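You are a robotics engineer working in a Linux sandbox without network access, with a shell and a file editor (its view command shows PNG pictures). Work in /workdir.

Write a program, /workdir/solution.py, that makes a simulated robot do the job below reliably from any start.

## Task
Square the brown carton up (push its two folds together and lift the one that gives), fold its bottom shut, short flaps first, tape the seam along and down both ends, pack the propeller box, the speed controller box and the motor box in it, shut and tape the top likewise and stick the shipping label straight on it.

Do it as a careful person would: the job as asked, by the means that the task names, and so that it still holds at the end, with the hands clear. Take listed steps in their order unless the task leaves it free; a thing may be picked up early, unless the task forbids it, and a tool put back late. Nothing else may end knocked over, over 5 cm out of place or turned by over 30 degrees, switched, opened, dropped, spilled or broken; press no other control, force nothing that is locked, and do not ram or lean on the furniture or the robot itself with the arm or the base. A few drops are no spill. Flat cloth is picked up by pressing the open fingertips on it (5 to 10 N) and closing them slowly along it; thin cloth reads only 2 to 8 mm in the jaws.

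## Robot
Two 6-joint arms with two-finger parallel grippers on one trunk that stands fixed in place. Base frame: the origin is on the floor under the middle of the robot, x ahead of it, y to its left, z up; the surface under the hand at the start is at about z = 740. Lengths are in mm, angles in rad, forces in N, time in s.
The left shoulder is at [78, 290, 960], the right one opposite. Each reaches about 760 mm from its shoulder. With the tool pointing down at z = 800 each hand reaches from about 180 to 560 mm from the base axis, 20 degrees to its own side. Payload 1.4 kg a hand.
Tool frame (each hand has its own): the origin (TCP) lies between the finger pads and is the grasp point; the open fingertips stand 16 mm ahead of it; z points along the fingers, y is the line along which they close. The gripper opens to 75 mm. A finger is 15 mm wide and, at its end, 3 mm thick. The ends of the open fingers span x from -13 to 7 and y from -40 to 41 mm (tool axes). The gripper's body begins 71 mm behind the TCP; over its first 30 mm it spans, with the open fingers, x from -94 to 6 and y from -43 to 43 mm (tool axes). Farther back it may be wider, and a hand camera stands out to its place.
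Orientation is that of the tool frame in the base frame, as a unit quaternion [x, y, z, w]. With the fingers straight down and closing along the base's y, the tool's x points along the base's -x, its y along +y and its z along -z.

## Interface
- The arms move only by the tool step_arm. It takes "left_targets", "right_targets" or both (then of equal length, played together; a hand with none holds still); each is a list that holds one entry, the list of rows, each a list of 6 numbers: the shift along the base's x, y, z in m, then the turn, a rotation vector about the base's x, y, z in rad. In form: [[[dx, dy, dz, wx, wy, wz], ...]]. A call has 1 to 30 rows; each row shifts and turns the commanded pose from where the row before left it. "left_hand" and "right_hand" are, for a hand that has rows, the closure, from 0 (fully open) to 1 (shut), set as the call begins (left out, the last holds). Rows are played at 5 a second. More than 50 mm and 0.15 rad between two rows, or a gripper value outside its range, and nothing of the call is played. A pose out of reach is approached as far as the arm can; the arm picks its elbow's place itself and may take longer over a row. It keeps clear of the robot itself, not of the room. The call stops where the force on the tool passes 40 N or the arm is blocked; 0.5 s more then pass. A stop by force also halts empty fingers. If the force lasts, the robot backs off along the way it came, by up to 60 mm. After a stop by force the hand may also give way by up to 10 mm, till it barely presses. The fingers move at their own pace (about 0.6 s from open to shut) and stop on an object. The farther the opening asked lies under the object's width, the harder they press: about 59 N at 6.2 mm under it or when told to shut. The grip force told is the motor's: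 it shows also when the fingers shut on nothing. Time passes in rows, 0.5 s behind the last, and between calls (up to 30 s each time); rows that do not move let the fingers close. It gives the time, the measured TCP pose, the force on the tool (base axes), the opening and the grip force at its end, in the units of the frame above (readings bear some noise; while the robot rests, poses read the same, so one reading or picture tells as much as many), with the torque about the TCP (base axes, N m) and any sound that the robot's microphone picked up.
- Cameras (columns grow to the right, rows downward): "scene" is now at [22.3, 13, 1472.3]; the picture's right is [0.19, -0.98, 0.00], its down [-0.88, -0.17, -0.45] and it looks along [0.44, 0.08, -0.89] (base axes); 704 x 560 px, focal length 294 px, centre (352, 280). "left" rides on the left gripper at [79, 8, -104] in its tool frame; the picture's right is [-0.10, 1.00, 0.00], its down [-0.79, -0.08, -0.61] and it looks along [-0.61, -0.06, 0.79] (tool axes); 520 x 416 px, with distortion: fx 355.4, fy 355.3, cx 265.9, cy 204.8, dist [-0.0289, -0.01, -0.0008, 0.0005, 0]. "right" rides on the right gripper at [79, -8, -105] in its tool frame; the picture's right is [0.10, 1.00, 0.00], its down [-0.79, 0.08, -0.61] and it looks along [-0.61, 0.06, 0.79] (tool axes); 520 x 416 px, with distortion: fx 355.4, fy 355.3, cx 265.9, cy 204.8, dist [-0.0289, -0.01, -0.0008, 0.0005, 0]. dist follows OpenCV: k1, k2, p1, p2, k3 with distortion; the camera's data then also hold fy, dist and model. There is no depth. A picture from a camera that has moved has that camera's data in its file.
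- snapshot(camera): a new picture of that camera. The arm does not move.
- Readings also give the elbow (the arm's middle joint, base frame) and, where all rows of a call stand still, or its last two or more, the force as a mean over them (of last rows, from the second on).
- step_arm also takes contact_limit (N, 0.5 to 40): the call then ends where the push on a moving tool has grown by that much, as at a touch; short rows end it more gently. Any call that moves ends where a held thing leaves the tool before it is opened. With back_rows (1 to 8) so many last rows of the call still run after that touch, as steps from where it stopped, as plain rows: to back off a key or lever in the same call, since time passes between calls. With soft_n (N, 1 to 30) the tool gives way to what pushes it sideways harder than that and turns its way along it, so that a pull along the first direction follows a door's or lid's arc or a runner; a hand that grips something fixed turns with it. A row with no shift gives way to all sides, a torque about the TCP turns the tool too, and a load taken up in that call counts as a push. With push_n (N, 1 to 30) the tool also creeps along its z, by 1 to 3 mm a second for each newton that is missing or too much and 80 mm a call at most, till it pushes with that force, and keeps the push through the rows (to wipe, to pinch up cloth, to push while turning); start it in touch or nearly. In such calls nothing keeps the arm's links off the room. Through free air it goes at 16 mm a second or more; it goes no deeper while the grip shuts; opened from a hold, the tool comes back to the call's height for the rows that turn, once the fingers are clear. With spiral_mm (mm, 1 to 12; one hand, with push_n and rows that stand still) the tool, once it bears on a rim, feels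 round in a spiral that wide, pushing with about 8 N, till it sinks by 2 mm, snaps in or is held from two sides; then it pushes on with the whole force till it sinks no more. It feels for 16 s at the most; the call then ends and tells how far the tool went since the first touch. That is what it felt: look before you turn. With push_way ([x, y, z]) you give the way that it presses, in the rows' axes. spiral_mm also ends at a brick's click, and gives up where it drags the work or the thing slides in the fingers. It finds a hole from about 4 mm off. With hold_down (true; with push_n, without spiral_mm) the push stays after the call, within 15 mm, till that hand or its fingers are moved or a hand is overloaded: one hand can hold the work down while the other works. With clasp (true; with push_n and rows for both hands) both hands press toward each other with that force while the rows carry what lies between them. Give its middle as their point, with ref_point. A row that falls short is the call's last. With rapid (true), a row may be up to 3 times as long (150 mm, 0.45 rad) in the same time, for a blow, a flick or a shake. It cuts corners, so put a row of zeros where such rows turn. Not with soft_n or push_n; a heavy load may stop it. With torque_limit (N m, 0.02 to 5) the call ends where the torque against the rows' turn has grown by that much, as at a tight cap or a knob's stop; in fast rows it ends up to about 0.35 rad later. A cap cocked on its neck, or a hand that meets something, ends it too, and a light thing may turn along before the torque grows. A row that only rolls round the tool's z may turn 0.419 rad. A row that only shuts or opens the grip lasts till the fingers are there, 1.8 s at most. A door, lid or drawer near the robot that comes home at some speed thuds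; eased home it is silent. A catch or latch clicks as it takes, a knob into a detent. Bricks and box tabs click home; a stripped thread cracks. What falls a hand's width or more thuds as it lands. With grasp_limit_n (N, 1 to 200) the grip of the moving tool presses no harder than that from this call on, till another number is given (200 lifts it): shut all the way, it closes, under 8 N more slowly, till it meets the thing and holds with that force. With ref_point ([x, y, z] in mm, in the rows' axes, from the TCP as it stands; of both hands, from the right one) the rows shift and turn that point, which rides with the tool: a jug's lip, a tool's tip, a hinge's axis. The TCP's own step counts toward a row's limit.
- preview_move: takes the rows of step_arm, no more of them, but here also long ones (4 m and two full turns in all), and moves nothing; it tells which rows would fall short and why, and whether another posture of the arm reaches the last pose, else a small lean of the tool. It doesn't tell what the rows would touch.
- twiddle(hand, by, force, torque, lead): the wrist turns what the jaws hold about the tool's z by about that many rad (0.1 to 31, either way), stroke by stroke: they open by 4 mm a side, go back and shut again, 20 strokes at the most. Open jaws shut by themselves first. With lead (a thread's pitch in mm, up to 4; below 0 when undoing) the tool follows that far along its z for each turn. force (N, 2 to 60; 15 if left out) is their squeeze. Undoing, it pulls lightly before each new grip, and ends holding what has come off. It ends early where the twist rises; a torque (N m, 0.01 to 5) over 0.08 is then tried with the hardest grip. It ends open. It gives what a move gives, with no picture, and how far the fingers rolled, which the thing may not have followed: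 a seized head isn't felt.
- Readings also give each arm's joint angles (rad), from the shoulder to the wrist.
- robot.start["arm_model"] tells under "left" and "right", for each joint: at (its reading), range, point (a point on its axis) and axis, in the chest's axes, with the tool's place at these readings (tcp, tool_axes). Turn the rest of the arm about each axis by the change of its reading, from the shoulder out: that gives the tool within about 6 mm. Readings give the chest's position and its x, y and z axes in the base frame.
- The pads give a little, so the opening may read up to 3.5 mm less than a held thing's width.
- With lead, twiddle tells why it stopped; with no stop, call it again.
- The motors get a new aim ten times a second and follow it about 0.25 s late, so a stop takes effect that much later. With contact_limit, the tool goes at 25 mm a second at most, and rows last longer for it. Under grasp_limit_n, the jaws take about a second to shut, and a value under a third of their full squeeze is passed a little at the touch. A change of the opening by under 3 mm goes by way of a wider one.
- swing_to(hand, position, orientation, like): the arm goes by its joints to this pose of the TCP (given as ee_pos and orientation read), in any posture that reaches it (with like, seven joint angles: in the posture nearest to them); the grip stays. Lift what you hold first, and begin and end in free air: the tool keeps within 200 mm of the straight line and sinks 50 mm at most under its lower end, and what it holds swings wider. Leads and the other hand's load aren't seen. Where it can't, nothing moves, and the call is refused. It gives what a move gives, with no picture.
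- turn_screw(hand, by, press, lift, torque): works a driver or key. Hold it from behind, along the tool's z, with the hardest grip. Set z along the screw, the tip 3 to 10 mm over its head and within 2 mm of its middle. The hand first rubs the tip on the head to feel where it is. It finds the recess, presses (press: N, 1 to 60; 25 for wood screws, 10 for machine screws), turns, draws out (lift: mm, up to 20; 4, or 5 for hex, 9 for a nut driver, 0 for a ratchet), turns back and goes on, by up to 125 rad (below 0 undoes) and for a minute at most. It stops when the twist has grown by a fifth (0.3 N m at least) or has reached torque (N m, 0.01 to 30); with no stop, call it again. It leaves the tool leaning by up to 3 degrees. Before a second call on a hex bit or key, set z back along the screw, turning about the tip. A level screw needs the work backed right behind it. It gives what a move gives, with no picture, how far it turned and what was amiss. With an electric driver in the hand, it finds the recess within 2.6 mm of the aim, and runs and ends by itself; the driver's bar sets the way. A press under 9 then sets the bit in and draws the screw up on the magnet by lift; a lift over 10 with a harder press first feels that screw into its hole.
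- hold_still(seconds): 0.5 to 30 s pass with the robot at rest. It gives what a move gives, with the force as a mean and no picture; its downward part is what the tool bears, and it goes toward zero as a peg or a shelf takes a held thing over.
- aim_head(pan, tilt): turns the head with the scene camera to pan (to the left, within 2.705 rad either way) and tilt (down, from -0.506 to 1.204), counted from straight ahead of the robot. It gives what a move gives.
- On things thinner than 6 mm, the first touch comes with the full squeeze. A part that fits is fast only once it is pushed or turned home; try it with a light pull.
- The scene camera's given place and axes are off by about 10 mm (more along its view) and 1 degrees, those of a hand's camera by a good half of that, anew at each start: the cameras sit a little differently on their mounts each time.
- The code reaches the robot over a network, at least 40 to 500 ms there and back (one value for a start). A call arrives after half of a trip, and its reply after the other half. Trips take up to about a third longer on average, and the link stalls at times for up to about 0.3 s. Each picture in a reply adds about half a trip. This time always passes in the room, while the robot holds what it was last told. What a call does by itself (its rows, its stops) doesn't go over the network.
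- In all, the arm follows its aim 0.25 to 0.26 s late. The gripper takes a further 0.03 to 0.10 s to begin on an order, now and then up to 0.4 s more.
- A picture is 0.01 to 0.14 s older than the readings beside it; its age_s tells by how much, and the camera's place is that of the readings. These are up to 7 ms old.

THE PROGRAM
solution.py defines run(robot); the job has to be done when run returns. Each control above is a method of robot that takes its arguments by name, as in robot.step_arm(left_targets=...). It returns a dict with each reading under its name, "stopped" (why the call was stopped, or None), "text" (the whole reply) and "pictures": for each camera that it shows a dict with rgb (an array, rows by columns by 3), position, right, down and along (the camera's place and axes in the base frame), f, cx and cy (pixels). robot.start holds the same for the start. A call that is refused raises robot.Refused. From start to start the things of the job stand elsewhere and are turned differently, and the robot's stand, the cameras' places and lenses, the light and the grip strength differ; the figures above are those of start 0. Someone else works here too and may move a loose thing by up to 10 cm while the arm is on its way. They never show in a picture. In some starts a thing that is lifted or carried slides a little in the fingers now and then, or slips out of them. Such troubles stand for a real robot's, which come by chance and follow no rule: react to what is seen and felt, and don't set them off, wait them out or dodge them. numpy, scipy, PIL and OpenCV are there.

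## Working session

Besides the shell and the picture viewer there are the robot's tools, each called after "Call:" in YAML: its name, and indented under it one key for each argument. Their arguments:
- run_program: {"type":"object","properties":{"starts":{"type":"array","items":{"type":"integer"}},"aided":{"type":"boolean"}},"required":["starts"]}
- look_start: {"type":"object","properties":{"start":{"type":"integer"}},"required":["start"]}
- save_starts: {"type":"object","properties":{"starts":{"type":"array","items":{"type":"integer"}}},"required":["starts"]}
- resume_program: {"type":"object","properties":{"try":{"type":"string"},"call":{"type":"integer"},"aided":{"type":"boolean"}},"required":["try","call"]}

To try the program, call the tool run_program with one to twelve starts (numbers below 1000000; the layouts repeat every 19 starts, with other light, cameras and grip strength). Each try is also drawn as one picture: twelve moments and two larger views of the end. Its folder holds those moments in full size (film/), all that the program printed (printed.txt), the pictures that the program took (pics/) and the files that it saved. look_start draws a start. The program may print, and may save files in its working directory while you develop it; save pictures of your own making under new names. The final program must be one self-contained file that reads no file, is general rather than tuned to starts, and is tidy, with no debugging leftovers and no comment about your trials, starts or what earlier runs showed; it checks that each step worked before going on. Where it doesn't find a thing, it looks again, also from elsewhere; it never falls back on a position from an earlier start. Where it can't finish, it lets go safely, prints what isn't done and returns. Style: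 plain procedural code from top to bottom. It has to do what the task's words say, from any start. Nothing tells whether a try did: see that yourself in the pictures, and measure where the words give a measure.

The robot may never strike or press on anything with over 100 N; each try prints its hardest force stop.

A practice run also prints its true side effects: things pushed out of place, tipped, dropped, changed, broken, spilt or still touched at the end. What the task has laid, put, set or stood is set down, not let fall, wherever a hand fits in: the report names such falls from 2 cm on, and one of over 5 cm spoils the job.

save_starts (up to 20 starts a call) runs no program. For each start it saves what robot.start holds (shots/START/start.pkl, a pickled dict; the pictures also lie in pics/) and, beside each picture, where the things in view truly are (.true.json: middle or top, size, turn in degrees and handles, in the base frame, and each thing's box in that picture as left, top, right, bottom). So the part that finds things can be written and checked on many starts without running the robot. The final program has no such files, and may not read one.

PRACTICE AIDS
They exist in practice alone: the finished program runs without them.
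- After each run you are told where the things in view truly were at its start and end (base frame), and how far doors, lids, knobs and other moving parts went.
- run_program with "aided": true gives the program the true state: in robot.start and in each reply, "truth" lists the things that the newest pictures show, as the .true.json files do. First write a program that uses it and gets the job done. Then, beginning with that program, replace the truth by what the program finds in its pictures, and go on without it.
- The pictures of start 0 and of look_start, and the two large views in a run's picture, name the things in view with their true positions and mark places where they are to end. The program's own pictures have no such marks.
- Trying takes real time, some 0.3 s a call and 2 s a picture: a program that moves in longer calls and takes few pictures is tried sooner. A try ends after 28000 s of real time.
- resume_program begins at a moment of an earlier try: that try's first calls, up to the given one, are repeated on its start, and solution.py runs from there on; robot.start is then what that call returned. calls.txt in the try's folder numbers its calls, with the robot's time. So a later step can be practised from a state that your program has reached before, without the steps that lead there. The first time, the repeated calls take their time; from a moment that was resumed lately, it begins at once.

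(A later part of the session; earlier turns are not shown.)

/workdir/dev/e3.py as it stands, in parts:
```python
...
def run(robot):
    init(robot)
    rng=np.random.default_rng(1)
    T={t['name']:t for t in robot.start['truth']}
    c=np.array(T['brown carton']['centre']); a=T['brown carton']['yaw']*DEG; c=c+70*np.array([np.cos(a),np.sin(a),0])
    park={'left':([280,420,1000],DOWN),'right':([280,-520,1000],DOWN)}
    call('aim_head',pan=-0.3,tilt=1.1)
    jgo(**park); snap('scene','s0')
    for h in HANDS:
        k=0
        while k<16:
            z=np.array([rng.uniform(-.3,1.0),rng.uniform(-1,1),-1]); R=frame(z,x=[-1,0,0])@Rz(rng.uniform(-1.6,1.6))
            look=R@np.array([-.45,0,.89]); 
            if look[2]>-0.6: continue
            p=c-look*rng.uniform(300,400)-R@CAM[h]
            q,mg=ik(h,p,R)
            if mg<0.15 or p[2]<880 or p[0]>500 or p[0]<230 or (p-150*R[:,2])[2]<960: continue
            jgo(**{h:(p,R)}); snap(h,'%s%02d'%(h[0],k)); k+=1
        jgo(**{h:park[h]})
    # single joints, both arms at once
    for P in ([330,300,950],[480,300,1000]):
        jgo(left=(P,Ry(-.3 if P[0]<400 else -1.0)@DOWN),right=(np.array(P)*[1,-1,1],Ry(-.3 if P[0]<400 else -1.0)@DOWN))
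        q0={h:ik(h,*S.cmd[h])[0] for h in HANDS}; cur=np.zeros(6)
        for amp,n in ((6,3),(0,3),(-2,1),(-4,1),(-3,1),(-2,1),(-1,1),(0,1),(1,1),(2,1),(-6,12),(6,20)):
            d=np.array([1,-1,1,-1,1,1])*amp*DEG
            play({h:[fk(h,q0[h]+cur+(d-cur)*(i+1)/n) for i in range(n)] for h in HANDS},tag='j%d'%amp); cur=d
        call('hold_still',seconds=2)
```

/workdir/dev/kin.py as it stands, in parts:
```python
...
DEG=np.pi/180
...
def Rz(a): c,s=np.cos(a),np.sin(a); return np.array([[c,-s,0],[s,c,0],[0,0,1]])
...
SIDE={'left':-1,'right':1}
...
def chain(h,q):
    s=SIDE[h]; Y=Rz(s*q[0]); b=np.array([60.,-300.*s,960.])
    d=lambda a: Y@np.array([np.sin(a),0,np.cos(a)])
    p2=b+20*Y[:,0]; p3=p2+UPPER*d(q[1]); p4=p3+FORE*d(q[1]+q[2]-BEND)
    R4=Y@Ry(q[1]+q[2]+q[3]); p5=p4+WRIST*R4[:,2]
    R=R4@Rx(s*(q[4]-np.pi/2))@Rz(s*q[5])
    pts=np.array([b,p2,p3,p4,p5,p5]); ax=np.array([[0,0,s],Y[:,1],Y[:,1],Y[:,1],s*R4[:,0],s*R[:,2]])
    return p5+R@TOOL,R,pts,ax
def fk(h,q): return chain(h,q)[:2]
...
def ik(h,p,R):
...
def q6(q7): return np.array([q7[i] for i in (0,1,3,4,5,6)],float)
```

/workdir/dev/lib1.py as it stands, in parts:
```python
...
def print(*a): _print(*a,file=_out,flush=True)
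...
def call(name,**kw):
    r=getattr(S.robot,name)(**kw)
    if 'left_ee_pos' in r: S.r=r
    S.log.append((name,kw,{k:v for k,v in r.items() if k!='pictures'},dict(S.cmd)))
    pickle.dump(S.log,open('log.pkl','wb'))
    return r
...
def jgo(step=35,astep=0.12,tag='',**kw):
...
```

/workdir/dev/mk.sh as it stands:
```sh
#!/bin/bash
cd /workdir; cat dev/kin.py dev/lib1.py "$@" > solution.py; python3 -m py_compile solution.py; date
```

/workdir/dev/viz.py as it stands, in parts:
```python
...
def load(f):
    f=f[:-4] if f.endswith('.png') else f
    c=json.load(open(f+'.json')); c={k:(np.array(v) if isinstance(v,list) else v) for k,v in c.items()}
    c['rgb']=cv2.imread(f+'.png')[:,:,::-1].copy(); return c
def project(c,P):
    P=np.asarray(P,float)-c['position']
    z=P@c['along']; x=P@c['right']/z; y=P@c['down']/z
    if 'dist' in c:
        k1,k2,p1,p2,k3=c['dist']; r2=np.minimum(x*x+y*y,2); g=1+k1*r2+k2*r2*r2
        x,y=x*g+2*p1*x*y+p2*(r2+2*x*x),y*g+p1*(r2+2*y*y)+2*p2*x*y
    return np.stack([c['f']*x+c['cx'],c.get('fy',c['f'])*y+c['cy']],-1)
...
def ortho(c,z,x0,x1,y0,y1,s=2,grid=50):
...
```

```bash
cd /workdir; ls runs; cat > /tmp/t.py <<'EOF'
import sys,pickle,glob; sys.path.insert(0,'dev')
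from kin import *
np.set_printoptions(precision=1,suppress=True,linewidth=200)
for run in sorted(glob.glob('runs/*'))[-3:]:
  L=pickle.load(open(f'{run}/log.pkl','rb'))
  print(run)
  for h in ('left','right'):
    E=[];D=[];qp=None
    for name,kw,r,cmd in L[:-27]:
        if name!='step_arm' or h+'_targets' not in kw: continue
        q=q6(r[h+'_joint angles']); qc=ik(h,*cmd[h])[0]
        if qp is not None: E.append((q-qc)/DEG); D.append(q-qp)
        qp=q
    E=np.array(E);D=np.array(D)
    for j in range(6):
        a=E[D[:,j]>0.03,j]; b=E[D[:,j]<-0.03,j]
        print(h[0],j+1,'up %.2f±%.2f dn %.2f±%.2f'%(a.mean(),a.std(),b.mean(),b.std()),end=' | ' if j%3<2 else '\n')
for name,kw,r,cmd in L[-28:]:
    print(name[:4],*[(q6(r[h+'_joint angles'])-ik(h,*cmd[h])[0])/DEG for h in ('left','right')],ik('left',*cmd['left'])[0]/DEG)
EOF
python3 /tmp/t.py
```

```text
002_start0
003_start0
004_start0
005_start0
006_start0
006_start1
006_start5
runs/006_start0
l 1 up -0.19±0.12 dn 0.29±0.13 | l 2 up -1.34±0.20 dn 1.17±0.32 | l 3 up -0.73±0.15 dn 0.96±0.39
l 4 up -1.66±1.06 dn 1.30±0.72 | l 5 up -1.41±0.26 dn 1.33±0.39 | l 6 up -1.44±0.62 dn 1.47±0.48
r 1 up -0.26±0.15 dn 0.27±0.17 | r 2 up -0.77±0.25 dn 0.73±0.24 | r 3 up -0.77±0.18 dn 0.94±0.26
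r 4 up -1.44±0.75 dn 1.22±0.40 | r 5 up -1.41±0.28 dn 1.32±0.50 | r 6 up -1.55±0.54 dn 1.28±0.53
runs/006_start1
l 1 up -0.22±0.11 dn 0.30±0.05 | l 2 up -1.54±0.28 dn 1.45±0.38 | l 3 up -0.71±0.32 dn 1.55±0.52
l 4 up -1.36±0.36 dn 0.90±0.57 | l 5 up -1.03±0.45 dn 1.22±0.35 | l 6 up -1.45±0.63 dn 1.52±0.50
r 1 up -0.21±0.09 dn 0.24±0.22 | r 2 up -1.20±0.25 dn 1.07±0.18 | r 3 up -0.85±0.27 dn 0.95±0.28
r 4 up -1.08±0.84 dn 1.59±0.55 | r 5 up -1.38±0.63 dn 1.40±0.45 | r 6 up -1.40±0.58 dn 1.80±0.44
runs/006_start5
l 1 up -0.21±0.16 dn 0.16±0.10 | l 2 up -1.27±0.32 dn 1.37±0.51 | l 3 up -0.92±0.37 dn 1.11±0.43
l 4 up -1.05±0.43 dn 1.42±0.37 | l 5 up -1.24±0.58 dn 1.10±0.35 | l 6 up -1.36±0.50 dn 1.49±0.43
r 1 up -0.30±0.20 dn 0.13±0.13 | r 2 up -0.93±0.27 dn 1.03±0.33 | r 3 up -0.55±0.21 dn 0.86±0.28
r 4 up -0.82±0.84 dn 0.94±0.44 | r 5 up -1.22±0.25 dn 1.22±0.46 | r 6 up -1.75±0.58 dn 1.42±0.41
step [-0.3  0.7 -0.9  1.  -0.4 -0.7] [-0.6  0.7 -0.5  1.7 -0.4 -2.3] [ -0.   -6.4 116.9  52.3  90.   -0. ]
step [-0.4  0.7 -1.   1.2 -1.1 -1.1] [-0.8  0.6 -0.6  1.1 -1.3 -1.3] [  6.  -12.4 122.9  46.3  96.    6. ]
step [ 0.5 -0.8  1.3 -1.3  1.   1.3] [ 0.1 -0.9  1.3 -1.6  0.9  0.8] [ -0.   -6.4 116.9  52.3  90.    0. ]
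step [ 0.4 -0.5  1.  -0.8  0.7  0.8] [ 0.2 -1.1  1.5 -1.3  0.7  0.6] [ -2.   -4.4 114.9  54.3  88.   -2. ]
step [ 0.3 -1.   1.4 -1.   0.6  0.9] [-0.2 -1.   1.4 -1.   0.3  0.4] [ -4.   -2.4 112.9  56.3  86.   -4. ]
step [-0.4  0.   0.5  0.1 -0.5 -0.2] [-0.5  0.   0.4  0.  -0.6 -0.6] [ -3.   -3.4 113.9  55.3  87.   -3. ]
step [-0.3  1.  -0.5  0.9 -0.7 -0.7] [-0.6  1.  -0.5  0.7 -1.  -0.9] [ -2.   -4.4 114.9  54.3  88.   -2. ]
step [-0.4  1.1 -1.1  0.9 -0.8 -0.8] [-0.7  0.9 -0.7  1.1 -1.  -1.1] [ -1.   -5.4 115.9  53.3  89.   -1. ]
step [-0.5  0.9 -0.9  0.8 -0.8 -0.8] [-0.4  0.7 -0.5  0.8 -1.  -1.1] [ -0.   -6.4 116.9  52.3  90.   -0. ]
step [-0.4  1.2 -1.1  1.  -0.7 -0.9] [-0.5  0.9 -0.7  1.  -0.8 -0.9] [  1.   -7.4 117.9  51.3  91.    1. ]
step [-0.3  1.  -1.1  1.  -0.6 -0.8] [-0.6  0.9 -0.6  0.6 -1.  -1. ] [  2.   -8.4 118.9  50.3  92.    2. ]
step [ 0.2 -0.8  1.1 -0.7  0.5  0.5] [ 0.1 -1.   1.2 -0.7  0.6  0.5] [ -6.   -0.4 110.9  58.3  84.   -6. ]
step [-0.2  1.  -1.   0.9 -0.7 -0.5] [-0.6  0.7 -0.6  0.8 -0.9 -1.1] [  6.  -12.4 122.9  46.3  96.    6. ]
hold [-0.2  1.  -1.   0.8 -0.5 -0.3] [-0.6  0.7 -0.6  0.7 -0.8 -1. ] [  6.  -12.4 122.9  46.3  96.    6. ]
step [ 0.4 -0.6 -0.5  2.8  0.8  0.9] [ 0.1 -0.7  0.2  2.6  0.5  0.7] [ -0.   -5.3 121.9   6.1  90.   -0. ]
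step [-0.3  0.8 -1.4  1.8 -1.2 -0.7] [-0.6  0.5 -0.5  1.2 -1.5 -1.2] [  6.  -11.3 127.9   0.1  96.    6. ]
step [ 0.5 -0.9  1.2 -1.2  1.3  1.2] [ 0.2 -0.8  1.5 -1.9  0.9  1.2] [ -0.   -5.3 121.9   6.1  90.    0. ]
step [ 0.3 -0.9  1.2 -0.9  0.7  0.7] [ 0.1 -0.9  1.3 -1.3  0.6  0.8] [ -2.   -3.3 119.9   8.1  88.   -2. ]
step [ 0.3 -0.8  1.2 -1.1  0.9  1.1] [ 0.1 -0.9  1.6 -1.8  0.5  0.9] [ -4.   -1.3 117.9  10.1  86.   -4. ]
step [-0.4  0.2  0.2  0.1 -0.3 -0.1] [-0.3  0.1  0.6 -0.6 -0.6 -0.3] [ -3.   -2.3 118.9   9.1  87.   -3. ]
step [-0.   1.  -0.7  0.9 -0.3 -0.5] [-0.5  1.1 -0.3  0.4 -1.1 -0.8] [ -2.   -3.3 119.9   8.1  88.   -2. ]
step [-0.2  1.1 -1.   1.3 -0.8 -0.6] [-0.4  0.8 -0.4  0.8 -1.  -0.8] [ -1.   -4.3 120.9   7.1  89.   -1. ]
step [-0.1  1.2 -1.2  1.5 -0.5 -0.7] [-0.4  1.  -0.5  0.9 -1.  -0.8] [ -0.   -5.3 121.9   6.1  90.   -0. ]
step [-0.4  1.1 -1.3  1.4 -1.  -0.7] [-0.2  1.1 -0.8  1.1 -0.7 -0.8] [  1.   -6.3 122.9   5.1  91.    1. ]
step [ 0.   1.  -1.   1.3 -0.4 -0.6] [-0.5  1.1 -0.8  1.2 -0.9 -0.7] [  2.   -7.3 123.9   4.1  92.    2. ]
step [ 0.4 -0.8  1.5 -1.4  0.8  0.8] [ 0.3 -1.1  1.6 -1.5  0.7  0.6] [ -6.    0.7 115.9  12.1  84.   -6. ]
step [ 0.   1.2 -1.2  1.2 -0.2 -0.6] [-0.6  0.8 -0.7  1.2 -1.1 -0.8] [  6.  -11.3 127.9   0.1  96.    6. ]
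hold [ 0.1  1.2 -1.1  1.2  0.  -0.5] [-0.6  0.8 -0.7  1.1 -1.1 -0.7] [  6.  -11.3 127.9   0.1  96.    6. ]
```

```bash
cd /workdir; cat > /tmp/t.py <<'EOF'
import sys; sys.path.insert(0,'dev')
from viz import *
ims=[ortho(load('runs/006_start0/'+n),752,215,515,-350,50,1.2) for n in ('s0','l00','l03','l05','l08','r00','r03','r05','r09')]
cv2.imwrite('/tmp/a.png',np.vstack([np.hstack(ims[i:i+3]) for i in (0,3,6)]))
EOF
python3 /tmp/t.py
```

```text
(no output)
```

View /tmp/a.png

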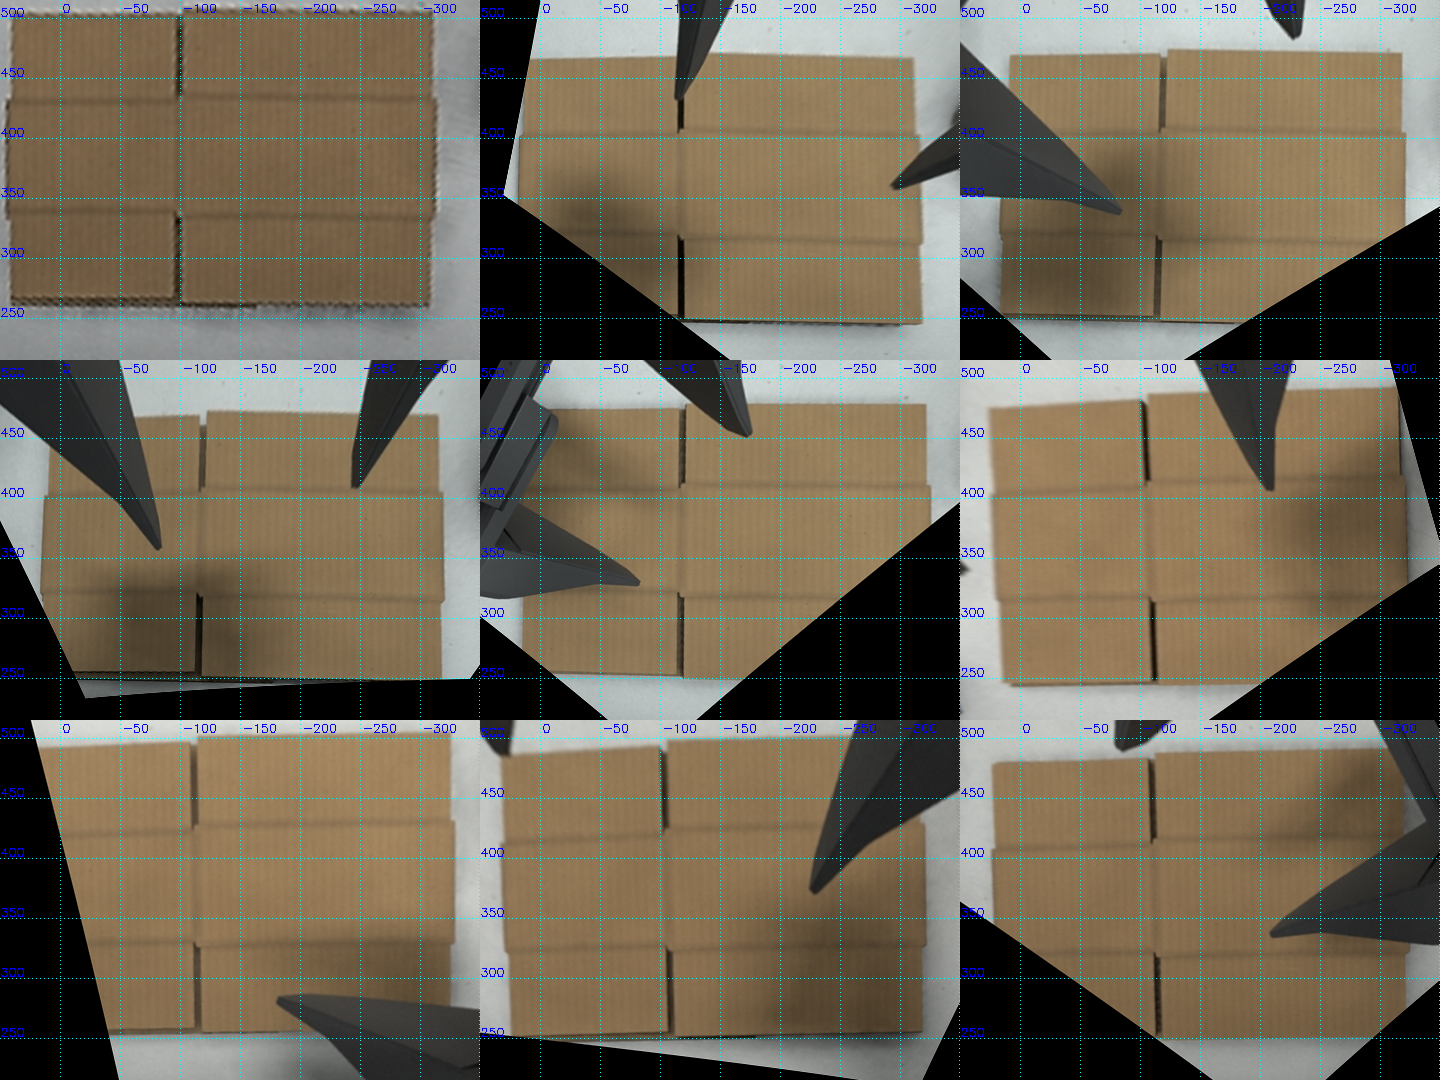

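```bash
cd /workdir; cat > dev/edge.py <<'EOF'
import numpy as np, cv2
from scipy.optimize import least_squares
from kin import *
from viz import load, project, ray, onplane
def rv(R): return Rot.from_matrix(R).as_rotvec()
def rm(w): return Rot.from_rotvec(w).as_matrix()
CUBE=np.array([[x,y,z] for x in (0,1) for y in (0,1) for z in (0,1)],float)
EDGES=np.array([(a,b) for a in range(8) for b in range(a) if np.abs(CUBE[a]-CUBE[b]).sum()==1])
def slab(o,a,b,c): return np.array(o,float)+CUBE@np.array([a,b,c],float)
def carton_slabs(open_=2*DEG,flaps=np.zeros(8),T=3.6,FL=71.6,FS=71.6,IN=3.0):
    """frame: origin in the middle of the front wall's inner face, X left->right, Y bottom->top, Z inward."""
    e=np.array([140*np.cos(open_),0,140*np.sin(open_)]); A=np.array([-105.,0,0]); B=-A; Y=np.array([0,1.,0])
    out=[]; fl=[]
    for k,(p,q) in enumerate(((A,B),(B,B+e),(B+e,A+e),(A+e,A))):
        d=(q-p)/np.linalg.norm(q-p); n=np.cross(Y,d); H=44 if k%2 else 48
        out.append(slab(p-H*Y,q-p,2*H*Y,T*n))
        for j,s in enumerate((-1,1)):
            a=flaps[4*j+k]; u=s*Y*np.cos(a)-n*np.sin(a); w=n*np.cos(a)+s*Y*np.sin(a)
            fl.append(slab(p+IN*d+s*H*Y+T/2*n-T/2*w,q-p-2*IN*d,u*(FS if k%2 else FL),T*w))
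    return np.array(out+fl[0::2]+fl[1::2])
def outline(c,slabs,gap=7):
    """silhouette samples: slab index, weights of its corners, outward image normal"""
    uv=project(c,slabs); h,w=c['rgb'].shape[:2]; mask=np.zeros((2*h,2*w),np.uint8)
    for s in uv: cv2.fillConvexPoly(mask,np.round(cv2.convexHull(((s+.25)*2).astype(np.float32))*16).astype(np.int32),1,shift=4)
    mask=cv2.morphologyEx(mask,cv2.MORPH_CLOSE,np.ones((3,3)))
    I,Wt,N=[],[],[]
    for i,s in enumerate(uv):
        hull=cv2.convexHull(s.astype(np.float32),returnPoints=False)[:,0]; mid=s.mean(0)
        for a,b in zip(hull,np.roll(hull,1)):
            d=s[b]-s[a]; l=np.linalg.norm(d); m=int(l/gap)
            if m<1: continue
            n=np.array([d[1],-d[0]])/l; n*=np.sign(n@(s[a]-mid)); t=(np.arange(m)+.5)/m
            wt=np.zeros((m,8)); wt[:,a]=1-t; wt[:,b]=t
            I+=[i]*m; Wt.append(wt); N+=[n]*m
    I,Wt,N=np.array(I),np.vstack(Wt),np.array(N)
    p=project(c,np.einsum('nk,nkj->nj',Wt,slabs[I])); ok=(p>3).all(1)&(p<[w-4,h-4]).all(1)
    for d in (1.0,2.5,5):
        x=np.clip(np.round((p+d*N+.25)*2).astype(int),0,[2*w-1,2*h-1]); ok&=mask[x[:,1],x[:,0]]==0
    return I[ok],Wt[ok],N[ok],p[ok]
def prep(c):
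    im=c['rgb'].astype(np.float32); s=im[::4,::4].reshape(-1,3); l=s.sum(1)
    ch=np.log((s[:,[0,2]]+4)/(s[:,1:2]+4)); ok=(l>np.percentile(l,60))&(np.abs(ch[:,0]-ch[:,1])<0.3)
    white=np.median(s[ok],0); c['im']=im/white
def find_edges(c,p,N,reach):
    t=np.arange(-reach-4,reach+4.1,.5); q=(p[:,None]+t[None,:,None]*N[:,None]).astype(np.float32)
    v=cv2.remap(c['im'],q[...,0],q[...,1],cv2.INTER_LINEAR,borderValue=0)
    v=cv2.GaussianBlur(v,(5,1),1.0,sigmaY=0.01)
    br=(v[...,0]-v[...,2])/(v[...,0]+v[...,2]+.1); lum=v[...,2]
    g=lum[:,9:-7]-lum[:,7:-9]
    inside=np.maximum(br[:,2:-14],br[:,:-16]); ok=(inside>.13)&(inside<.42)&(np.abs(br[:,14:-2])<.09)&(lum[:,14:-2]>.45)
    sc=np.where(ok,g,0)*(1-.5*np.abs(t[8:-8])/reach); k=np.clip(sc.argmax(1),1,sc.shape[1]-2); r=np.arange(len(p))
    a,b,d=g[r,k-1],g[r,k],g[r,k+1]; off=np.clip(.5*(a-d)/np.minimum(a-2*b+d,-1e-6),-1,1)
    return p+(t[8:-8][k]+.5*off)[:,None]*N,sc[r,k]>.05
def moved(c,x):
    R=rm(x[3:]); d=dict(c); d['position']=c['position']+x[:3]
    for k in ('right','down','along'): d[k]=R@c[k]
    return d
EOF
cat > dev/cal1.py <<'EOF'
import sys,pickle,glob,json; sys.path.insert(0,'dev')
from edge import *
np.set_printoptions(precision=1,suppress=True,linewidth=200)
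def place(slabs,c,yaw): return slabs@Rz(yaw).T+np.array([c[0],c[1],743.6])
out={}
for run in sorted(glob.glob('runs/006*')):
    L=pickle.load(open(f'{run}/log.pkl','rb')); T={t['name']:t for t in L[0][2]['truth']}
    a=np.array(T['brown carton']['centre']); b=np.array(T['brown carton back wall']['centre']); yaw=T['brown carton']['yaw']*DEG
    sl=place(carton_slabs(),a,yaw); snaps=[(i,l) for i,l in enumerate(L) if l[0]=='snapshot']
    names=['s0']+['l%02d'%k for k in range(16)]+['r%02d'%k for k in range(16)]
    for nm,(i,l) in zip(names,snaps):
        c=load(f'{run}/{nm}'); prep(c); x=np.zeros(6)
        for reach in (40,25,12,5,3,3):
            if nm=='s0': reach=max(3,reach/3)
            I,W,N,p=outline(moved(c,x),sl,7 if nm!='s0' else 3); e,ok=find_edges(c,p,N,reach); P=np.einsum('nk,nkj->nj',W,sl[I])[ok]; e=e[ok]; N=N[ok]
            f=lambda x: np.r_[((project(moved(c,x),P)-e)*N).sum(1),x[:3]/40,x[3:]/.15]
            s=least_squares(f,x,loss='soft_l1',f_scale=reach/8,x_scale=[1,1,1,.003,.003,.003]); x=s.x
        res=f(x)[:-6]
        j=i
        while L[j][0]!='step_arm': j-=1
        out[run,nm]=dict(c={k:v for k,v in c.items() if k not in('rgb','im')},x=x,W=W[ok],I=I[ok],e=e,N=N,r=L[j][2],cmd=L[j][3],carton=(a,yaw))
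        if run.endswith('t0') or nm=='s0': print(nm,x[:3],x[3:]/DEG,ok.sum(),len(ok),'%.2f'%res.std())
pickle.dump(out,open('/tmp/cal.pkl','wb'))
EOF
time python3 dev/cal1.py
```

```text
s0 [ -7.2 -13.3 -19. ] [-0.7  0.3  0.5] 198 198 0.34
l00 [-18.    1.1   2.2] [ 0.1 -2.3  1.6] 123 128 0.52
l01 [-18.3  -0.1   4.4] [ 0.7 -2.1  1.1] 105 127 0.26
l02 [-16.6  -4.    7.9] [ 1.  -1.9  1.4] 122 153 0.36
l03 [-17.   -4.1   4. ] [ 0.4 -2.4  1.3] 116 127 0.31
l04 [-1.5 12.3  7.1] [ 0.1 -1.5  0.9] 88 101 0.19
l05 [-17.1  -4.7  -0. ] [ 0.3 -2.2  1.4] 100 153 0.37
l06 [-14.8  -6.    5.2] [ 1.  -2.1  1.3] 119 136 0.33
l07 [-12.4   7.9   4.7] [-0.8 -1.7  1.2] 91 119 0.23
l08 [-12.7  -3.4  10. ] [ 1.6 -1.8  1. ] 102 140 0.23
l09 [-15.3   1.1   4.7] [ 0.8 -2.5  1.4] 122 174 0.56
l10 [-11.7   8.8   5.7] [ 0.  -1.6  1.5] 111 120 0.31
l11 [-18.8  -4.   -3.3] [-0.3 -2.5  1.1] 83 146 0.37
l12 [-19.5  -0.   -1.5] [-0.3 -2.4  1. ] 96 149 0.44
l13 [-18.4  -4.1   1.7] [ 0.4 -2.7  1.4] 97 112 0.38
l14 [-16.9   1.1  -0.9] [-0.9 -2.3  1.1] 69 111 0.12
l15 [-14.8  11.3   3.6] [-1.1 -1.7  0.6] 79 95 0.16
r00 [ 1.  -2.6 -2. ] [ 0.3  1.1 -1.1] 119 130 0.41
r01 [-1.1 -1.9 -2.1] [ 0.1  0.8 -1.1] 140 170 0.36
r02 [-2.1 -2.4 -5. ] [ 0.5  1.2 -0.4] 95 113 0.31
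r03 [-1.7 -2.  -4.2] [ 0.4  1.3 -0.6] 104 125 0.28
r04 [-2.4 -0.8 -1.3] [-0.   0.6 -0.7] 135 154 0.34
r05 [-1.7 -4.  -2.8] [ 0.3  1.1 -0.9] 117 147 0.48
r06 [-0.3 -7.5 -2.6] [-0.3  0.9 -0.7] 107 147 0.32
r07 [ 2.4 -9.4 -3.6] [-0.8  0.9 -0.6] 109 142 0.70
r08 [-8.5  1.2 -1.2] [ 0.5 -0.1 -0.4] 117 137 0.42
r09 [-1.8 -1.1  0.1] [ 0.   0.7 -1. ] 121 152 0.31
r10 [ 2.2 -7.5 -1.5] [-0.2 -0.3 -0.8] 121 155 0.25
r11 [ 2.6 -6.2 -1.5] [-0.4  0.9 -0.5] 82 116 0.14
r12 [ 1.3 -5.2 -1.4] [-0.2  0.9 -0.6] 90 119 0.16
r13 [ 2.5 -3.3 -2.2] [ 0.4  1.4 -0.6] 115 124 0.40
r14 [-1.5 -1.1 -0.5] [-0.2  0.5 -1.3] 149 161 0.51
r15 [ 6.1 -7.9 -1.8] [-0.   1.3 -0.5] 63 131 0.09
s0 [-1.9  5.1 -9.5] [-0.2 -0.2  0.8] 171 171 0.31
s0 [-9.3  8.  -4.9] [-0.8  0.5 -0.1] 184 188 0.33
real	0m3.942s
user	0m3.926s
sys	0m0.096s
```

```bash
cd /workdir; cat > dev/cal2.py <<'EOF'
import sys,pickle,glob,json; sys.path.insert(0,'dev')
from edge import *
np.set_printoptions(precision=2,suppress=True,linewidth=200)
D=pickle.load(open('/tmp/cal.pkl','rb'))
def grav(h,q):
    p,R,pts,ax=chain(h,q)
    ms=[(1.24,(pts[1]+pts[2])/2,2),(0.85,(pts[2]+pts[3])/2,3),(0.46,(pts[3]+pts[4])/2,4),(0.35,pts[4],5),(0.75,pts[4]+70*R[:,2],6)]
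    t=np.zeros(6)
    for m,c,n in ms: t[:n]+=(np.cross(c-pts[:n],[0,0,-9.81*m])*ax[:n]).sum(1)/1000
    return t
def run_fit(run,use,verbose=True):
    items=[(nm,d) for (r,nm),d in D.items() if r==run and nm!='s0']
    a,yaw=items[0][1]['carton']
    for nm,d in items:
        h='left' if nm[0]=='l' else 'right'; d['h']=h; q=q6(d['r'][h+'_joint angles']); d['q']=q; d['g']=grav(h,q)
        p,R=fk(h,q); c=d['c']; d['mount']=(R.T@(c['position']-p),R.T@np.c_[c['right'],c['down'],c['along']])
        d['dq']=q-ik(h,*d['cmd'][h])[0]
    sig={'off':[1.5*DEG]*6,'cam':[5]*3+[.6*DEG]*3,'flex':[.002]*3+[.03]*3,'lash':[DEG]*6,'dq':[.5]*6,'base':[5]*3+[DEG]*3,'gain':[.02]*6,'f':[.02,5,5]}
    keys=[k for k in sig if k in use]; sg=np.concatenate([sig[k] for k in keys]); n=len(sg)
    def unpack(x):
        o={};i=0
        for k in sig:
            if k in use: o[k]=x[i:i+len(sig[k])]*sig[k]; i+=len(sig[k])
            else: o[k]=np.zeros(len(sig[k]))
        return o
    def f(x,split=False):
        sl=carton_slabs(FL=71.6+x[3],FS=71.6+x[4],IN=3+x[5])@Rz(yaw+x[2]*.3*DEG).T+[a[0]+x[0]*.3,a[1]+x[1]*.3,743.6]
        M={'left':unpack(x[6:6+n]),'right':unpack(x[6+n:])}; res=[]
        for nm,d in items:
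            m=M[d['h']]; q=d['q']+m['off']+m['flex']*d['g']+m['lash']*np.tanh(d['g']/.1)+m['dq']*d['dq']+m['gain']*(d['q']-[0,0,1.5,.7,1.57,0])
            p,R=fk(d['h'],q); Rb=rm(m['base'][3:]); b=np.array([60,-300*SIDE[d['h']],960]); p=Rb@(p-b)+b+m['base'][:3]; R=Rb@R
            c=dict(d['c']); c['position']=p+R@(d['mount'][0]+m['cam'][:3]); c['right'],c['down'],c['along']=(R@rm(m['cam'][3:])@d['mount'][1]).T
            c['f']*=1+m['f'][0]; c['fy']*=1+m['f'][0]; c['cx']+=m['f'][1]; c['cy']+=m['f'][2]
            res.append(((project(c,np.einsum('nk,nkj->nj',d['W'],sl[d['I']]))-d['e'])*d['N']).sum(1))
        if split: return res
        return np.r_[np.concatenate(res),x]
    s=least_squares(f,np.zeros(6+2*n),loss='soft_l1',f_scale=1.0); r=f(s.x,True)
    print(run[-6:],use,'rms L %.2f R %.2f'%(np.concatenate(r[:16]).std(),np.concatenate(r[16:]).std()),s.x[:6])
    if verbose:
        for h,x in (('L',s.x[6:6+n]),('R',s.x[6+n:])):
            m=unpack(x); print('   ',h,*['%s %s'%(k,m[k]/np.where(np.array(sig[k])<1,DEG,1) if k not in('dq','gain','f') else m[k]) for k in keys])
if __name__=='__main__':
  for run in sorted({r for r,_ in D}):
    run_fit(run,['off','cam'])
    for k in ('flex','lash','dq','base','gain','f'): run_fit(run,['off','cam',k],k in('flex','lash','dq'))
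EOF
time python3 dev/cal2.py
```

```text
start0 ['off', 'cam'] rms L 0.85 R 0.83 [-11.96 -27.91  -6.8   -1.3   -1.67   0.58]
    L off [ 1.22  0.19  0.58 -1.68  0.66 -5.25] cam [  9.44 -13.53  -8.77  -0.55  -0.72  -5.26]
    R off [-1.95  0.26  1.3   0.19 -0.57  1.07] cam [ 1.78 -4.7  -1.79  0.08 -0.41 -0.35]
start0 ['off', 'cam', 'flex'] rms L 0.79 R 0.71 [ -9.45 -17.7   -5.45  -1.15  -1.47   0.44]
    L off [ 0.88 -0.02  1.85 -1.61  0.55 -1.05] cam [10.89 -4.6  -8.48 -0.68 -0.93 -1.13] flex [ 0.   -0.01 -0.17 -0.31  0.5   0.  ]
    R off [-1.52 -0.23  0.6   0.91 -0.51  2.24] cam [ 1.56 -7.6   2.72 -0.03 -0.42 -1.49] flex [ 0.    0.04 -0.01  0.6   0.55  0.  ]
start0 ['off', 'cam', 'lash'] rms L 0.81 R 0.68 [ -5.12 -17.82  -5.64  -1.19  -1.45   0.53]
    L off [ 0.83 -0.13  0.67 -1.34  0.63 -2.32] cam [10.15 -6.49 -7.75 -0.59 -0.81 -2.22] lash [-0.   -0.06  0.28 -0.38  0.14 -0.  ]
    R off [-1.54  0.14  0.09  1.18 -0.47  0.02] cam [ 1.84 -3.22  3.64 -0.08 -0.45  0.76] lash [0.   0.07 0.04 0.17 0.1  0.  ]
start0 ['off', 'cam', 'dq'] rms L 0.59 R 0.71 [-11.56 -25.8   -6.65  -1.38  -1.4    0.74]
    L off [ 1.19  0.62 -0.07 -1.22  0.68 -1.03] cam [10.39 -3.25 -9.49 -0.44 -0.87 -1.01] dq [0.34 0.02 0.01 0.05 0.03 0.09]
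    R off [-1.84  0.32  1.08  0.36 -0.61  1.26] cam [ 2.06 -5.03 -0.64  0.11 -0.48 -0.46] dq [ 0.36  0.   -0.08 -0.05  0.03  0.02]
start0 ['off', 'cam', 'base'] rms L 0.78 R 0.73 [ 0.    0.   -0.55 -0.91 -1.01  0.61]
start0 ['off', 'cam', 'gain'] rms L 0.79 R 0.74 [  0.03 -10.62  -4.52  -1.17  -1.44   0.41]
start0 ['off', 'cam', 'f'] rms L 0.83 R 0.82 [-12.69 -26.66  -6.53  -1.25  -1.55   0.52]
start1 ['off', 'cam'] rms L 1.69 R 1.62 [-18.68  11.7   -0.31  -0.68  -1.44   0.8 ]
    L off [-0.4   0.32  0.67  2.19  1.85  2.02] cam [ 2.08  8.57  2.47 -0.67 -0.54  2.76]
    R off [-0.39 -0.3   1.2  -0.2  -1.05 -0.1 ] cam [ 7.01  8.14 -9.2   0.85  0.18  3.43]
start1 ['off', 'cam', 'flex'] rms L 1.57 R 1.45 [ 3.34 31.75  2.09 -0.45 -1.02  0.72]
    L off [-1.1   2.84  2.36  3.    1.95  1.73] cam [ 3.32  8.96 -0.12 -0.7  -0.79  2.65] flex [-0.   -0.17 -0.39 -1.55 -0.54  0.  ]
    R off [ 0.2   1.48  0.47  0.16 -0.94 -0.47] cam [ 6.34  8.49 -6.08  0.81  0.25  3.67] flex [-0.   -0.11 -0.21  0.15 -1.26  0.  ]
start1 ['off', 'cam', 'lash'] rms L 1.58 R 1.62 [-17.38  17.68   0.36  -0.63  -1.29   0.84]
    L off [-0.39 -0.52  1.05  1.77  1.95 21.79] cam [-11.67  51.43   7.37  -0.45  -0.61  22.56] lash [-0.   -0.22  0.42  0.51  0.39 -0.  ]
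    R off [-0.18 -0.11  0.77 -0.3  -1.05 -0.3 ] cam [ 6.99  8.85 -9.19  0.88  0.18  3.64] lash [-0.   -0.05  0.32  0.02 -0.1   0.  ]
start1 ['off', 'cam', 'dq'] rms L 0.78 R 0.75 [-11.48  14.61  -0.73  -0.99  -1.24   0.52]
    L off [-0.26  1.09 -0.73  3.14  2.34 -0.03] cam [-0.06  8.67  0.78  0.1  -0.21  1.01] dq [0.64 0.16 0.16 0.11 0.24 0.26]
    R off [-0.34 -0.53  0.89 -0.07 -1.01  3.69] cam [ 5.66 -0.62 -6.79  0.8   0.33 -0.09] dq [0.5  0.12 0.17 0.23 0.18 0.31]
start1 ['off', 'cam', 'base'] rms L 1.62 R 1.59 [-0.08  0.07 -0.24  0.06 -0.46  0.8 ]
start1 ['off', 'cam', 'gain'] rms L 1.58 R 1.24 [15.24 22.43  0.69 -0.08 -0.37  0.5 ]
start1 ['off', 'cam', 'f'] rms L 1.69 R 1.58 [-18.89  11.72  -0.12  -0.73  -1.42   0.77]
start5 ['off', 'cam'] rms L 1.14 R 0.83 [ 36.16 -17.45  -2.73  -1.12  -1.03   0.72]
    L off [ 0.55  0.37  0.16 -4.34  0.1  -1.09] cam [ 1.48  1.31  0.25 -1.05 -0.27 -0.37]
    R off [-1.15 -1.51  1.79 -3.64 -0.6  -0.14] cam [-4.07  4.16  1.84  0.07 -0.5   0.82]
start5 ['off', 'cam', 'flex'] rms L 1.10 R 0.74 [ 35.38 -24.64  -4.01  -0.92  -0.93   0.67]
    L off [ 0.73  1.11 -0.82 -4.09  0.1  -1.64] cam [ 1.74  1.13  0.81 -1.   -0.33 -0.73] flex [ 0.   -0.05  0.11 -0.21  0.09  0.  ]
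    R off [-1.37 -2.3   2.38 -3.75 -0.57 -0.22] cam [-4.45  5.46  0.31  0.15 -0.39  1.13] flex [ 0.    0.1  -0.07  0.5  -0.13  0.  ]
start5 ['off', 'cam', 'lash'] rms L 1.12 R 0.82 [ 37.86 -13.86  -2.23  -1.09  -1.     0.71]
    L off [ 0.47 -0.02  0.2  -3.37  0.1  -1.13] cam [ 1.87  1.79  2.99 -0.98 -0.39 -0.43] lash [-0.   -0.01  0.09 -0.67  0.15  0.  ]
    R off [-1.01 -1.05  1.18 -3.58 -0.58 -0.36] cam [-4.29  4.51  2.31  0.06 -0.47  1.02] lash [ 0.   -0.41  0.45  0.03 -0.02  0.  ]
start5 ['off', 'cam', 'dq'] rms L 1.02 R 0.65 [ 40.82 -24.23  -3.45  -1.04  -0.83   0.65]
    L off [ 0.7   0.29 -0.14 -4.02  0.28 -0.98] cam [ 0.57  2.3   2.81 -0.93 -0.24 -0.07] dq [0.33 0.04 0.07 0.04 0.1  0.06]
    R off [-1.39 -1.32  1.51 -3.56 -0.59 -1.17] cam [-4.47  6.45  1.29  0.12 -0.4   1.87] dq [0.25 0.03 0.04 0.11 0.01 0.06]
start5 ['off', 'cam', 'base'] rms L 1.01 R 0.76 [ 0.11  0.01 -0.36 -0.65 -0.51  0.62]
start5 ['off', 'cam', 'gain'] rms L 1.08 R 0.70 [ 48.2  -15.06  -2.47  -0.96  -0.97   0.55]
start5 ['off', 'cam', 'f'] rms L 1.07 R 0.78 [ 36.16 -19.61  -3.04  -0.97  -0.76   0.68]
real	0m48.215s
user	1m24.948s
sys	0m0.088s
```

```bash
cd /workdir; cat > /tmp/t.py <<'EOF'
import sys,pickle,glob,json; sys.path.insert(0,'dev')
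from edge import *
np.set_printoptions(precision=2,suppress=True,linewidth=200)
for run in sorted(glob.glob('runs/006*')):
    L=pickle.load(open(f'{run}/log.pkl','rb')); k=0
    for i,l in enumerate(L):
        if l[0]=='snapshot' and l[1]['camera']=='left':
            if k<4: print(run[-1],l[2].get('time',0)-L[i-1][2]['time'],json.load(open(f'{run}/l{k:02d}.json'))['age_s'],(q6(l[2]['left_joint angles'])-q6(L[i-1][2]['left_joint angles']))/DEG if 'left_joint angles' in l[2] else l[2].keys(),(q6(L[i-1][2]['left_joint angles'])-ik('left',*l[3]['left'])[0])/DEG)
            k+=1
EOF
python3 /tmp/t.py
```

```text
0 -11.0 0.025 dict_keys(['stopped', 'text', 'taken', 'truth']) [-0.06 -1.27 -0.31  0.97  0.43 -1.09]
0 -15.6 0.029 dict_keys(['stopped', 'text', 'taken', 'truth']) [ 0.31  1.38 -0.86  1.56  1.29 -1.89]
0 -17.6 0.04 dict_keys(['stopped', 'text', 'taken', 'truth']) [ 0.55 -0.51  0.39 -4.16  1.68  1.18]
0 -20.0 0.033 dict_keys(['stopped', 'text', 'taken', 'truth']) [-0.06 -1.03  0.56 -2.32 -1.72  0.65]
1 -8.8 0.082 dict_keys(['stopped', 'text', 'taken', 'truth']) [-0.06 -1.42  1.35  1.04  0.95 -1.79]
1 -13.9 0.089 dict_keys(['stopped', 'text', 'taken', 'truth']) [-0.29 -1.75  1.3  -1.26 -1.37  1.49]
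1 -18.5 0.072 dict_keys(['stopped', 'text', 'taken', 'truth']) [ 0.3   1.01 -0.74  0.97  1.56 -1.66]
1 -20.6 0.094 dict_keys(['stopped', 'text', 'taken', 'truth']) [-0.15  1.74 -0.79 -0.88 -2.13  0.79]
5 -10.3 0.04 dict_keys(['stopped', 'text', 'taken', 'truth']) [-0.2  -0.94  0.23  1.63  0.32 -0.91]
5 -14.4 0.019 dict_keys(['stopped', 'text', 'taken', 'truth']) [ 0.25  1.61 -0.55  1.38  0.98 -1.89]
5 -19.7 0.047 dict_keys(['stopped', 'text', 'taken', 'truth']) [-0.1  -1.28  0.94 -0.9  -1.06  1.71]
5 -24.8 0.041 dict_keys(['stopped', 'text', 'taken', 'truth']) [ 0.11  1.79 -1.12  1.42  1.39 -1.73]
```

```bash
cd /workdir; python3 - <<'EOF'
s=open('dev/e3.py').read()
s=s[:s.index("    # single joints")]
s=s.replace("jgo(**{h:(p,R)}); snap","jgo(**{h:(p,R)}); call('hold_still',seconds=1.0); snap")
s=s.replace("z=np.array([rng.uniform(-.3,1.0),rng.uniform(-1,1),-1])","z=np.array([rng.uniform(-.3,1.6),rng.uniform(-1.6,1.6),-1])").replace("uniform(-1.6,1.6))\n","uniform(-2.2,2.2))\n").replace("look[2]>-0.6","look[2]>-0.5")
open('dev/e3.py','w').write(s)
s=open('dev/cal1.py').read()
s=s.replace("runs/006*","runs/007*").replace("while L[j][0]!='step_arm'","while L[j][0] not in('step_arm','hold_still')").replace("if run.endswith('t0') or nm=='s0'","if nm=='s0' or res.std()>.7")
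open('dev/cal1.py','w').write(s)
EOF
dev/mk.sh dev/e3.py
```

```text
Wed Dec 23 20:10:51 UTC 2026
```

Call:
run_program:
  starts: [0,1]
  aided: true

```text
start 0: the program ran to its end; ended at 217 s after 102 calls; force stops 0; side effects: none; picture: runs/007_start0/film.png
truly, at the start (base frame, mm): brown carton middle [365.0, -80.0, 742.0], turned -90.0 degrees; propeller box middle [365.0, 155.0, 754.0], turned -93.0 degrees; brown carton inside top [323.0, -80.0, 813.0], turned -90.0 degrees; speed controller box middle [222.0, 278.0, 753.0], turned 2.0 degrees; motor box middle [237.0, 108.0, 761.0], turned -65.0 degrees; shipping label middle [468.0, 150.0, 815.0], turned -90.0 degrees; brown carton left bottom flap middle [285.0, -45.0, 748.0], turned to 0.0 degrees (shut 90.0, open 0.0); brown carton left wall middle [365.0, -45.0, 748.0], turned to 2.0 degrees (shut 90.0, open 0.0); brown carton front bottom flap middle [281.0, -80.0, 742.0], turned to 0.0 degrees (shut 90.0, open 0.0); brown carton left top flap middle [445.0, -45.0, 748.0], turned to 0.0 degrees (shut 90.0, open 0.0); brown carton front top flap middle [449.0, -80.0, 742.0], turned to 0.0 degrees (shut 90.0, open 0.0); brown carton back bottom flap middle [281.0, -220.0, 751.0], turned to 0.0 degrees (shut 90.0, open 0.0); brown carton back wall middle [365.0, -220.0, 751.0], turned to 178.0 degrees (shut 90.0, open 0.0); brown carton back top flap middle [449.0, -220.0, 751.0], turned to 0.0 degrees (shut 90.0, open 0.0); label feeder middle [501.0, 150.0, 777.0], turned -90.0 degrees; carton leaflet middle [699.0, -150.0, 873.0], turned -90.0 degrees
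truly, at the end (base frame, mm): propeller box middle [365.0, 155.0, 754.0], turned -93.0 degrees; brown carton inside top [323.0, -80.0, 813.0], turned -90.0 degrees; speed controller box middle [222.0, 278.0, 753.0], turned 2.0 degrees; motor box middle [237.0, 108.0, 761.0], turned -65.0 degrees; shipping label middle [468.0, 150.0, 815.0], turned -90.0 degrees; red tape gun middle [389.0, -441.0, 769.0], turned 10.0 degrees; brown carton right bottom flap middle [285.0, -255.0, 744.0], turned to -0.0 degrees (shut 90.0, open 0.0); brown carton right wall middle [365.0, -255.0, 744.0], turned to 2.0 degrees (shut 90.0, open 0.0); brown carton back bottom flap middle [281.0, -220.0, 751.0], turned to 0.0 degrees (shut 90.0, open 0.0); brown carton back wall middle [365.0, -220.0, 751.0], turned to 178.0 degrees (shut 90.0, open 0.0); brown carton right top flap middle [445.0, -255.0, 744.0], turned to -0.0 degrees (shut 90.0, open 0.0); brown carton back top flap middle [449.0, -220.0, 751.0], turned to 0.0 degrees (shut 90.0, open 0.0); label feeder middle [501.0, 150.0, 777.0], turned -90.0 degrees
truly, parts that move: brown carton left bottom flap turns from 90 (shut) to 0 (open) degrees: 0 at the start, 0 to 0 on the way, 0 at the end; brown carton left wall turns from 90 (shut) to 0 (open) degrees: 2 at the start, 2 to 2 on the way, 2 at the end; brown carton front bottom flap turns from 90 (shut) to 0 (open) degrees: 0 at the start, 0 to 0 on the way, 0 at the end; brown carton left top flap turns from 90 (shut) to 0 (open) degrees: 0 at the start, 0 to 0 on the way, 0 at the end; brown carton front top flap turns from 90 (shut) to 0 (open) degrees: 0 at the start, 0 to 0 on the way, 0 at the end; brown carton back bottom flap turns from 90 (shut) to 0 (open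) degrees: 0 at the start, 0 to 0 on the way, 0 at the end; brown carton back wall turns from 90 (shut) to 0 (open) degrees: 178 at the start, 178 to 178 on the way, 178 at the end; brown carton back top flap turns from 90 (shut) to 0 (open) degrees: 0 at the start, 0 to 0 on the way, 0 at the end

start 1: the program ran to its end; ended at 200 s after 102 calls; force stops 0; side effects: none; picture: runs/007_start1/film.png
truly, at the start (base frame, mm): brown carton middle [496.0, -140.0, 742.0], turned -93.0 degrees; propeller box middle [469.0, 75.0, 754.0], turned -103.0 degrees; brown carton inside top [454.0, -138.0, 813.0], turned -93.0 degrees; speed controller box middle [396.0, 284.0, 753.0], turned 81.0 degrees; motor box middle [327.0, 28.0, 761.0], turned -6.0 degrees; shipping label middle [550.0, 207.0, 815.0], turned -93.0 degrees; brown carton back bottom flap middle [404.0, -275.0, 751.0], turned to 0.0 degrees (shut 90.0, open 0.0); brown carton front bottom flap middle [412.0, -136.0, 742.0], turned to 0.0 degrees (shut 90.0, open 0.0); brown carton left bottom flap middle [418.0, -101.0, 748.0], turned to 0.0 degrees (shut 90.0, open 0.0); brown carton back wall middle [488.0, -280.0, 751.0], turned to 178.0 degrees (shut 90.0, open 0.0); brown carton left wall middle [498.0, -105.0, 748.0], turned to 2.0 degrees (shut 90.0, open 0.0); brown carton back top flap middle [572.0, -285.0, 751.0], turned to 0.0 degrees (shut 90.0, open 0.0); brown carton front top flap middle [580.0, -145.0, 742.0], turned to 0.0 degrees (shut 90.0, open 0.0); brown carton left top flap middle [578.0, -110.0, 748.0], turned to 0.0 degrees (shut 90.0, open 0.0); label feeder middle [583.0, 205.0, 777.0], turned -93.0 degrees; red tape gun middle [538.0, -473.0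, 769.0], turned -13.0 degrees
truly, at the end (base frame, mm): brown carton middle [496.0, -140.0, 742.0], turned -93.0 degrees; propeller box middle [469.0, 75.0, 754.0], turned -103.0 degrees; brown carton inside top [454.0, -138.0, 813.0], turned -93.0 degrees; speed controller box middle [396.0, 284.0, 753.0], turned 81.0 degrees; motor box middle [327.0, 28.0, 761.0], turned -6.0 degrees; shipping label middle [550.0, 207.0, 815.0], turned -93.0 degrees; brown carton right bottom flap middle [406.0, -311.0, 744.0], turned to -0.0 degrees (shut 90.0, open 0.0); red tape gun middle [538.0, -473.0, 769.0], turned -13.0 degrees; brown carton back bottom flap middle [404.0, -275.0, 751.0], turned to 0.0 degrees (shut 90.0, open 0.0); brown carton back wall middle [488.0, -280.0, 751.0], turned to 178.0 degrees (shut 90.0, open 0.0); label feeder middle [583.0, 205.0, 777.0], turned -93.0 degrees; brown carton back top flap middle [572.0, -285.0, 751.0], turned to 0.0 degrees (shut 90.0, open 0.0)
truly, parts that move: brown carton back bottom flap turns from 90 (shut) to 0 (open) degrees: 0 at the start, 0 to 0 on the way, 0 at the end; brown carton front bottom flap turns from 90 (shut) to 0 (open) degrees: 0 at the start, 0 to 0 on the way, 0 at the end; brown carton left bottom flap turns from 90 (shut) to 0 (open) degrees: 0 at the start, 0 to 0 on the way, 0 at the end; brown carton back wall turns from 90 (shut) to 0 (open) degrees: 178 at the start, 178 to 178 on the way, 178 at the end; brown carton left wall turns from 90 (shut) to 0 (open) degrees: 2 at the start, 2 to 2 on the way, 2 at the end; brown carton back top flap turns from 90 (shut) to 0 (open) degrees: 0 at the start, 0 to 0 on the way, 0 at the end; brown carton front top flap turns from 90 (shut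) to 0 (open) degrees: 0 at the start, 0 to 0 on the way, 0 at the end; brown carton left top flap turns from 90 (shut) to 0 (open) degrees: 0 at the start, 0 to 0 on the way, 0 at the end
```

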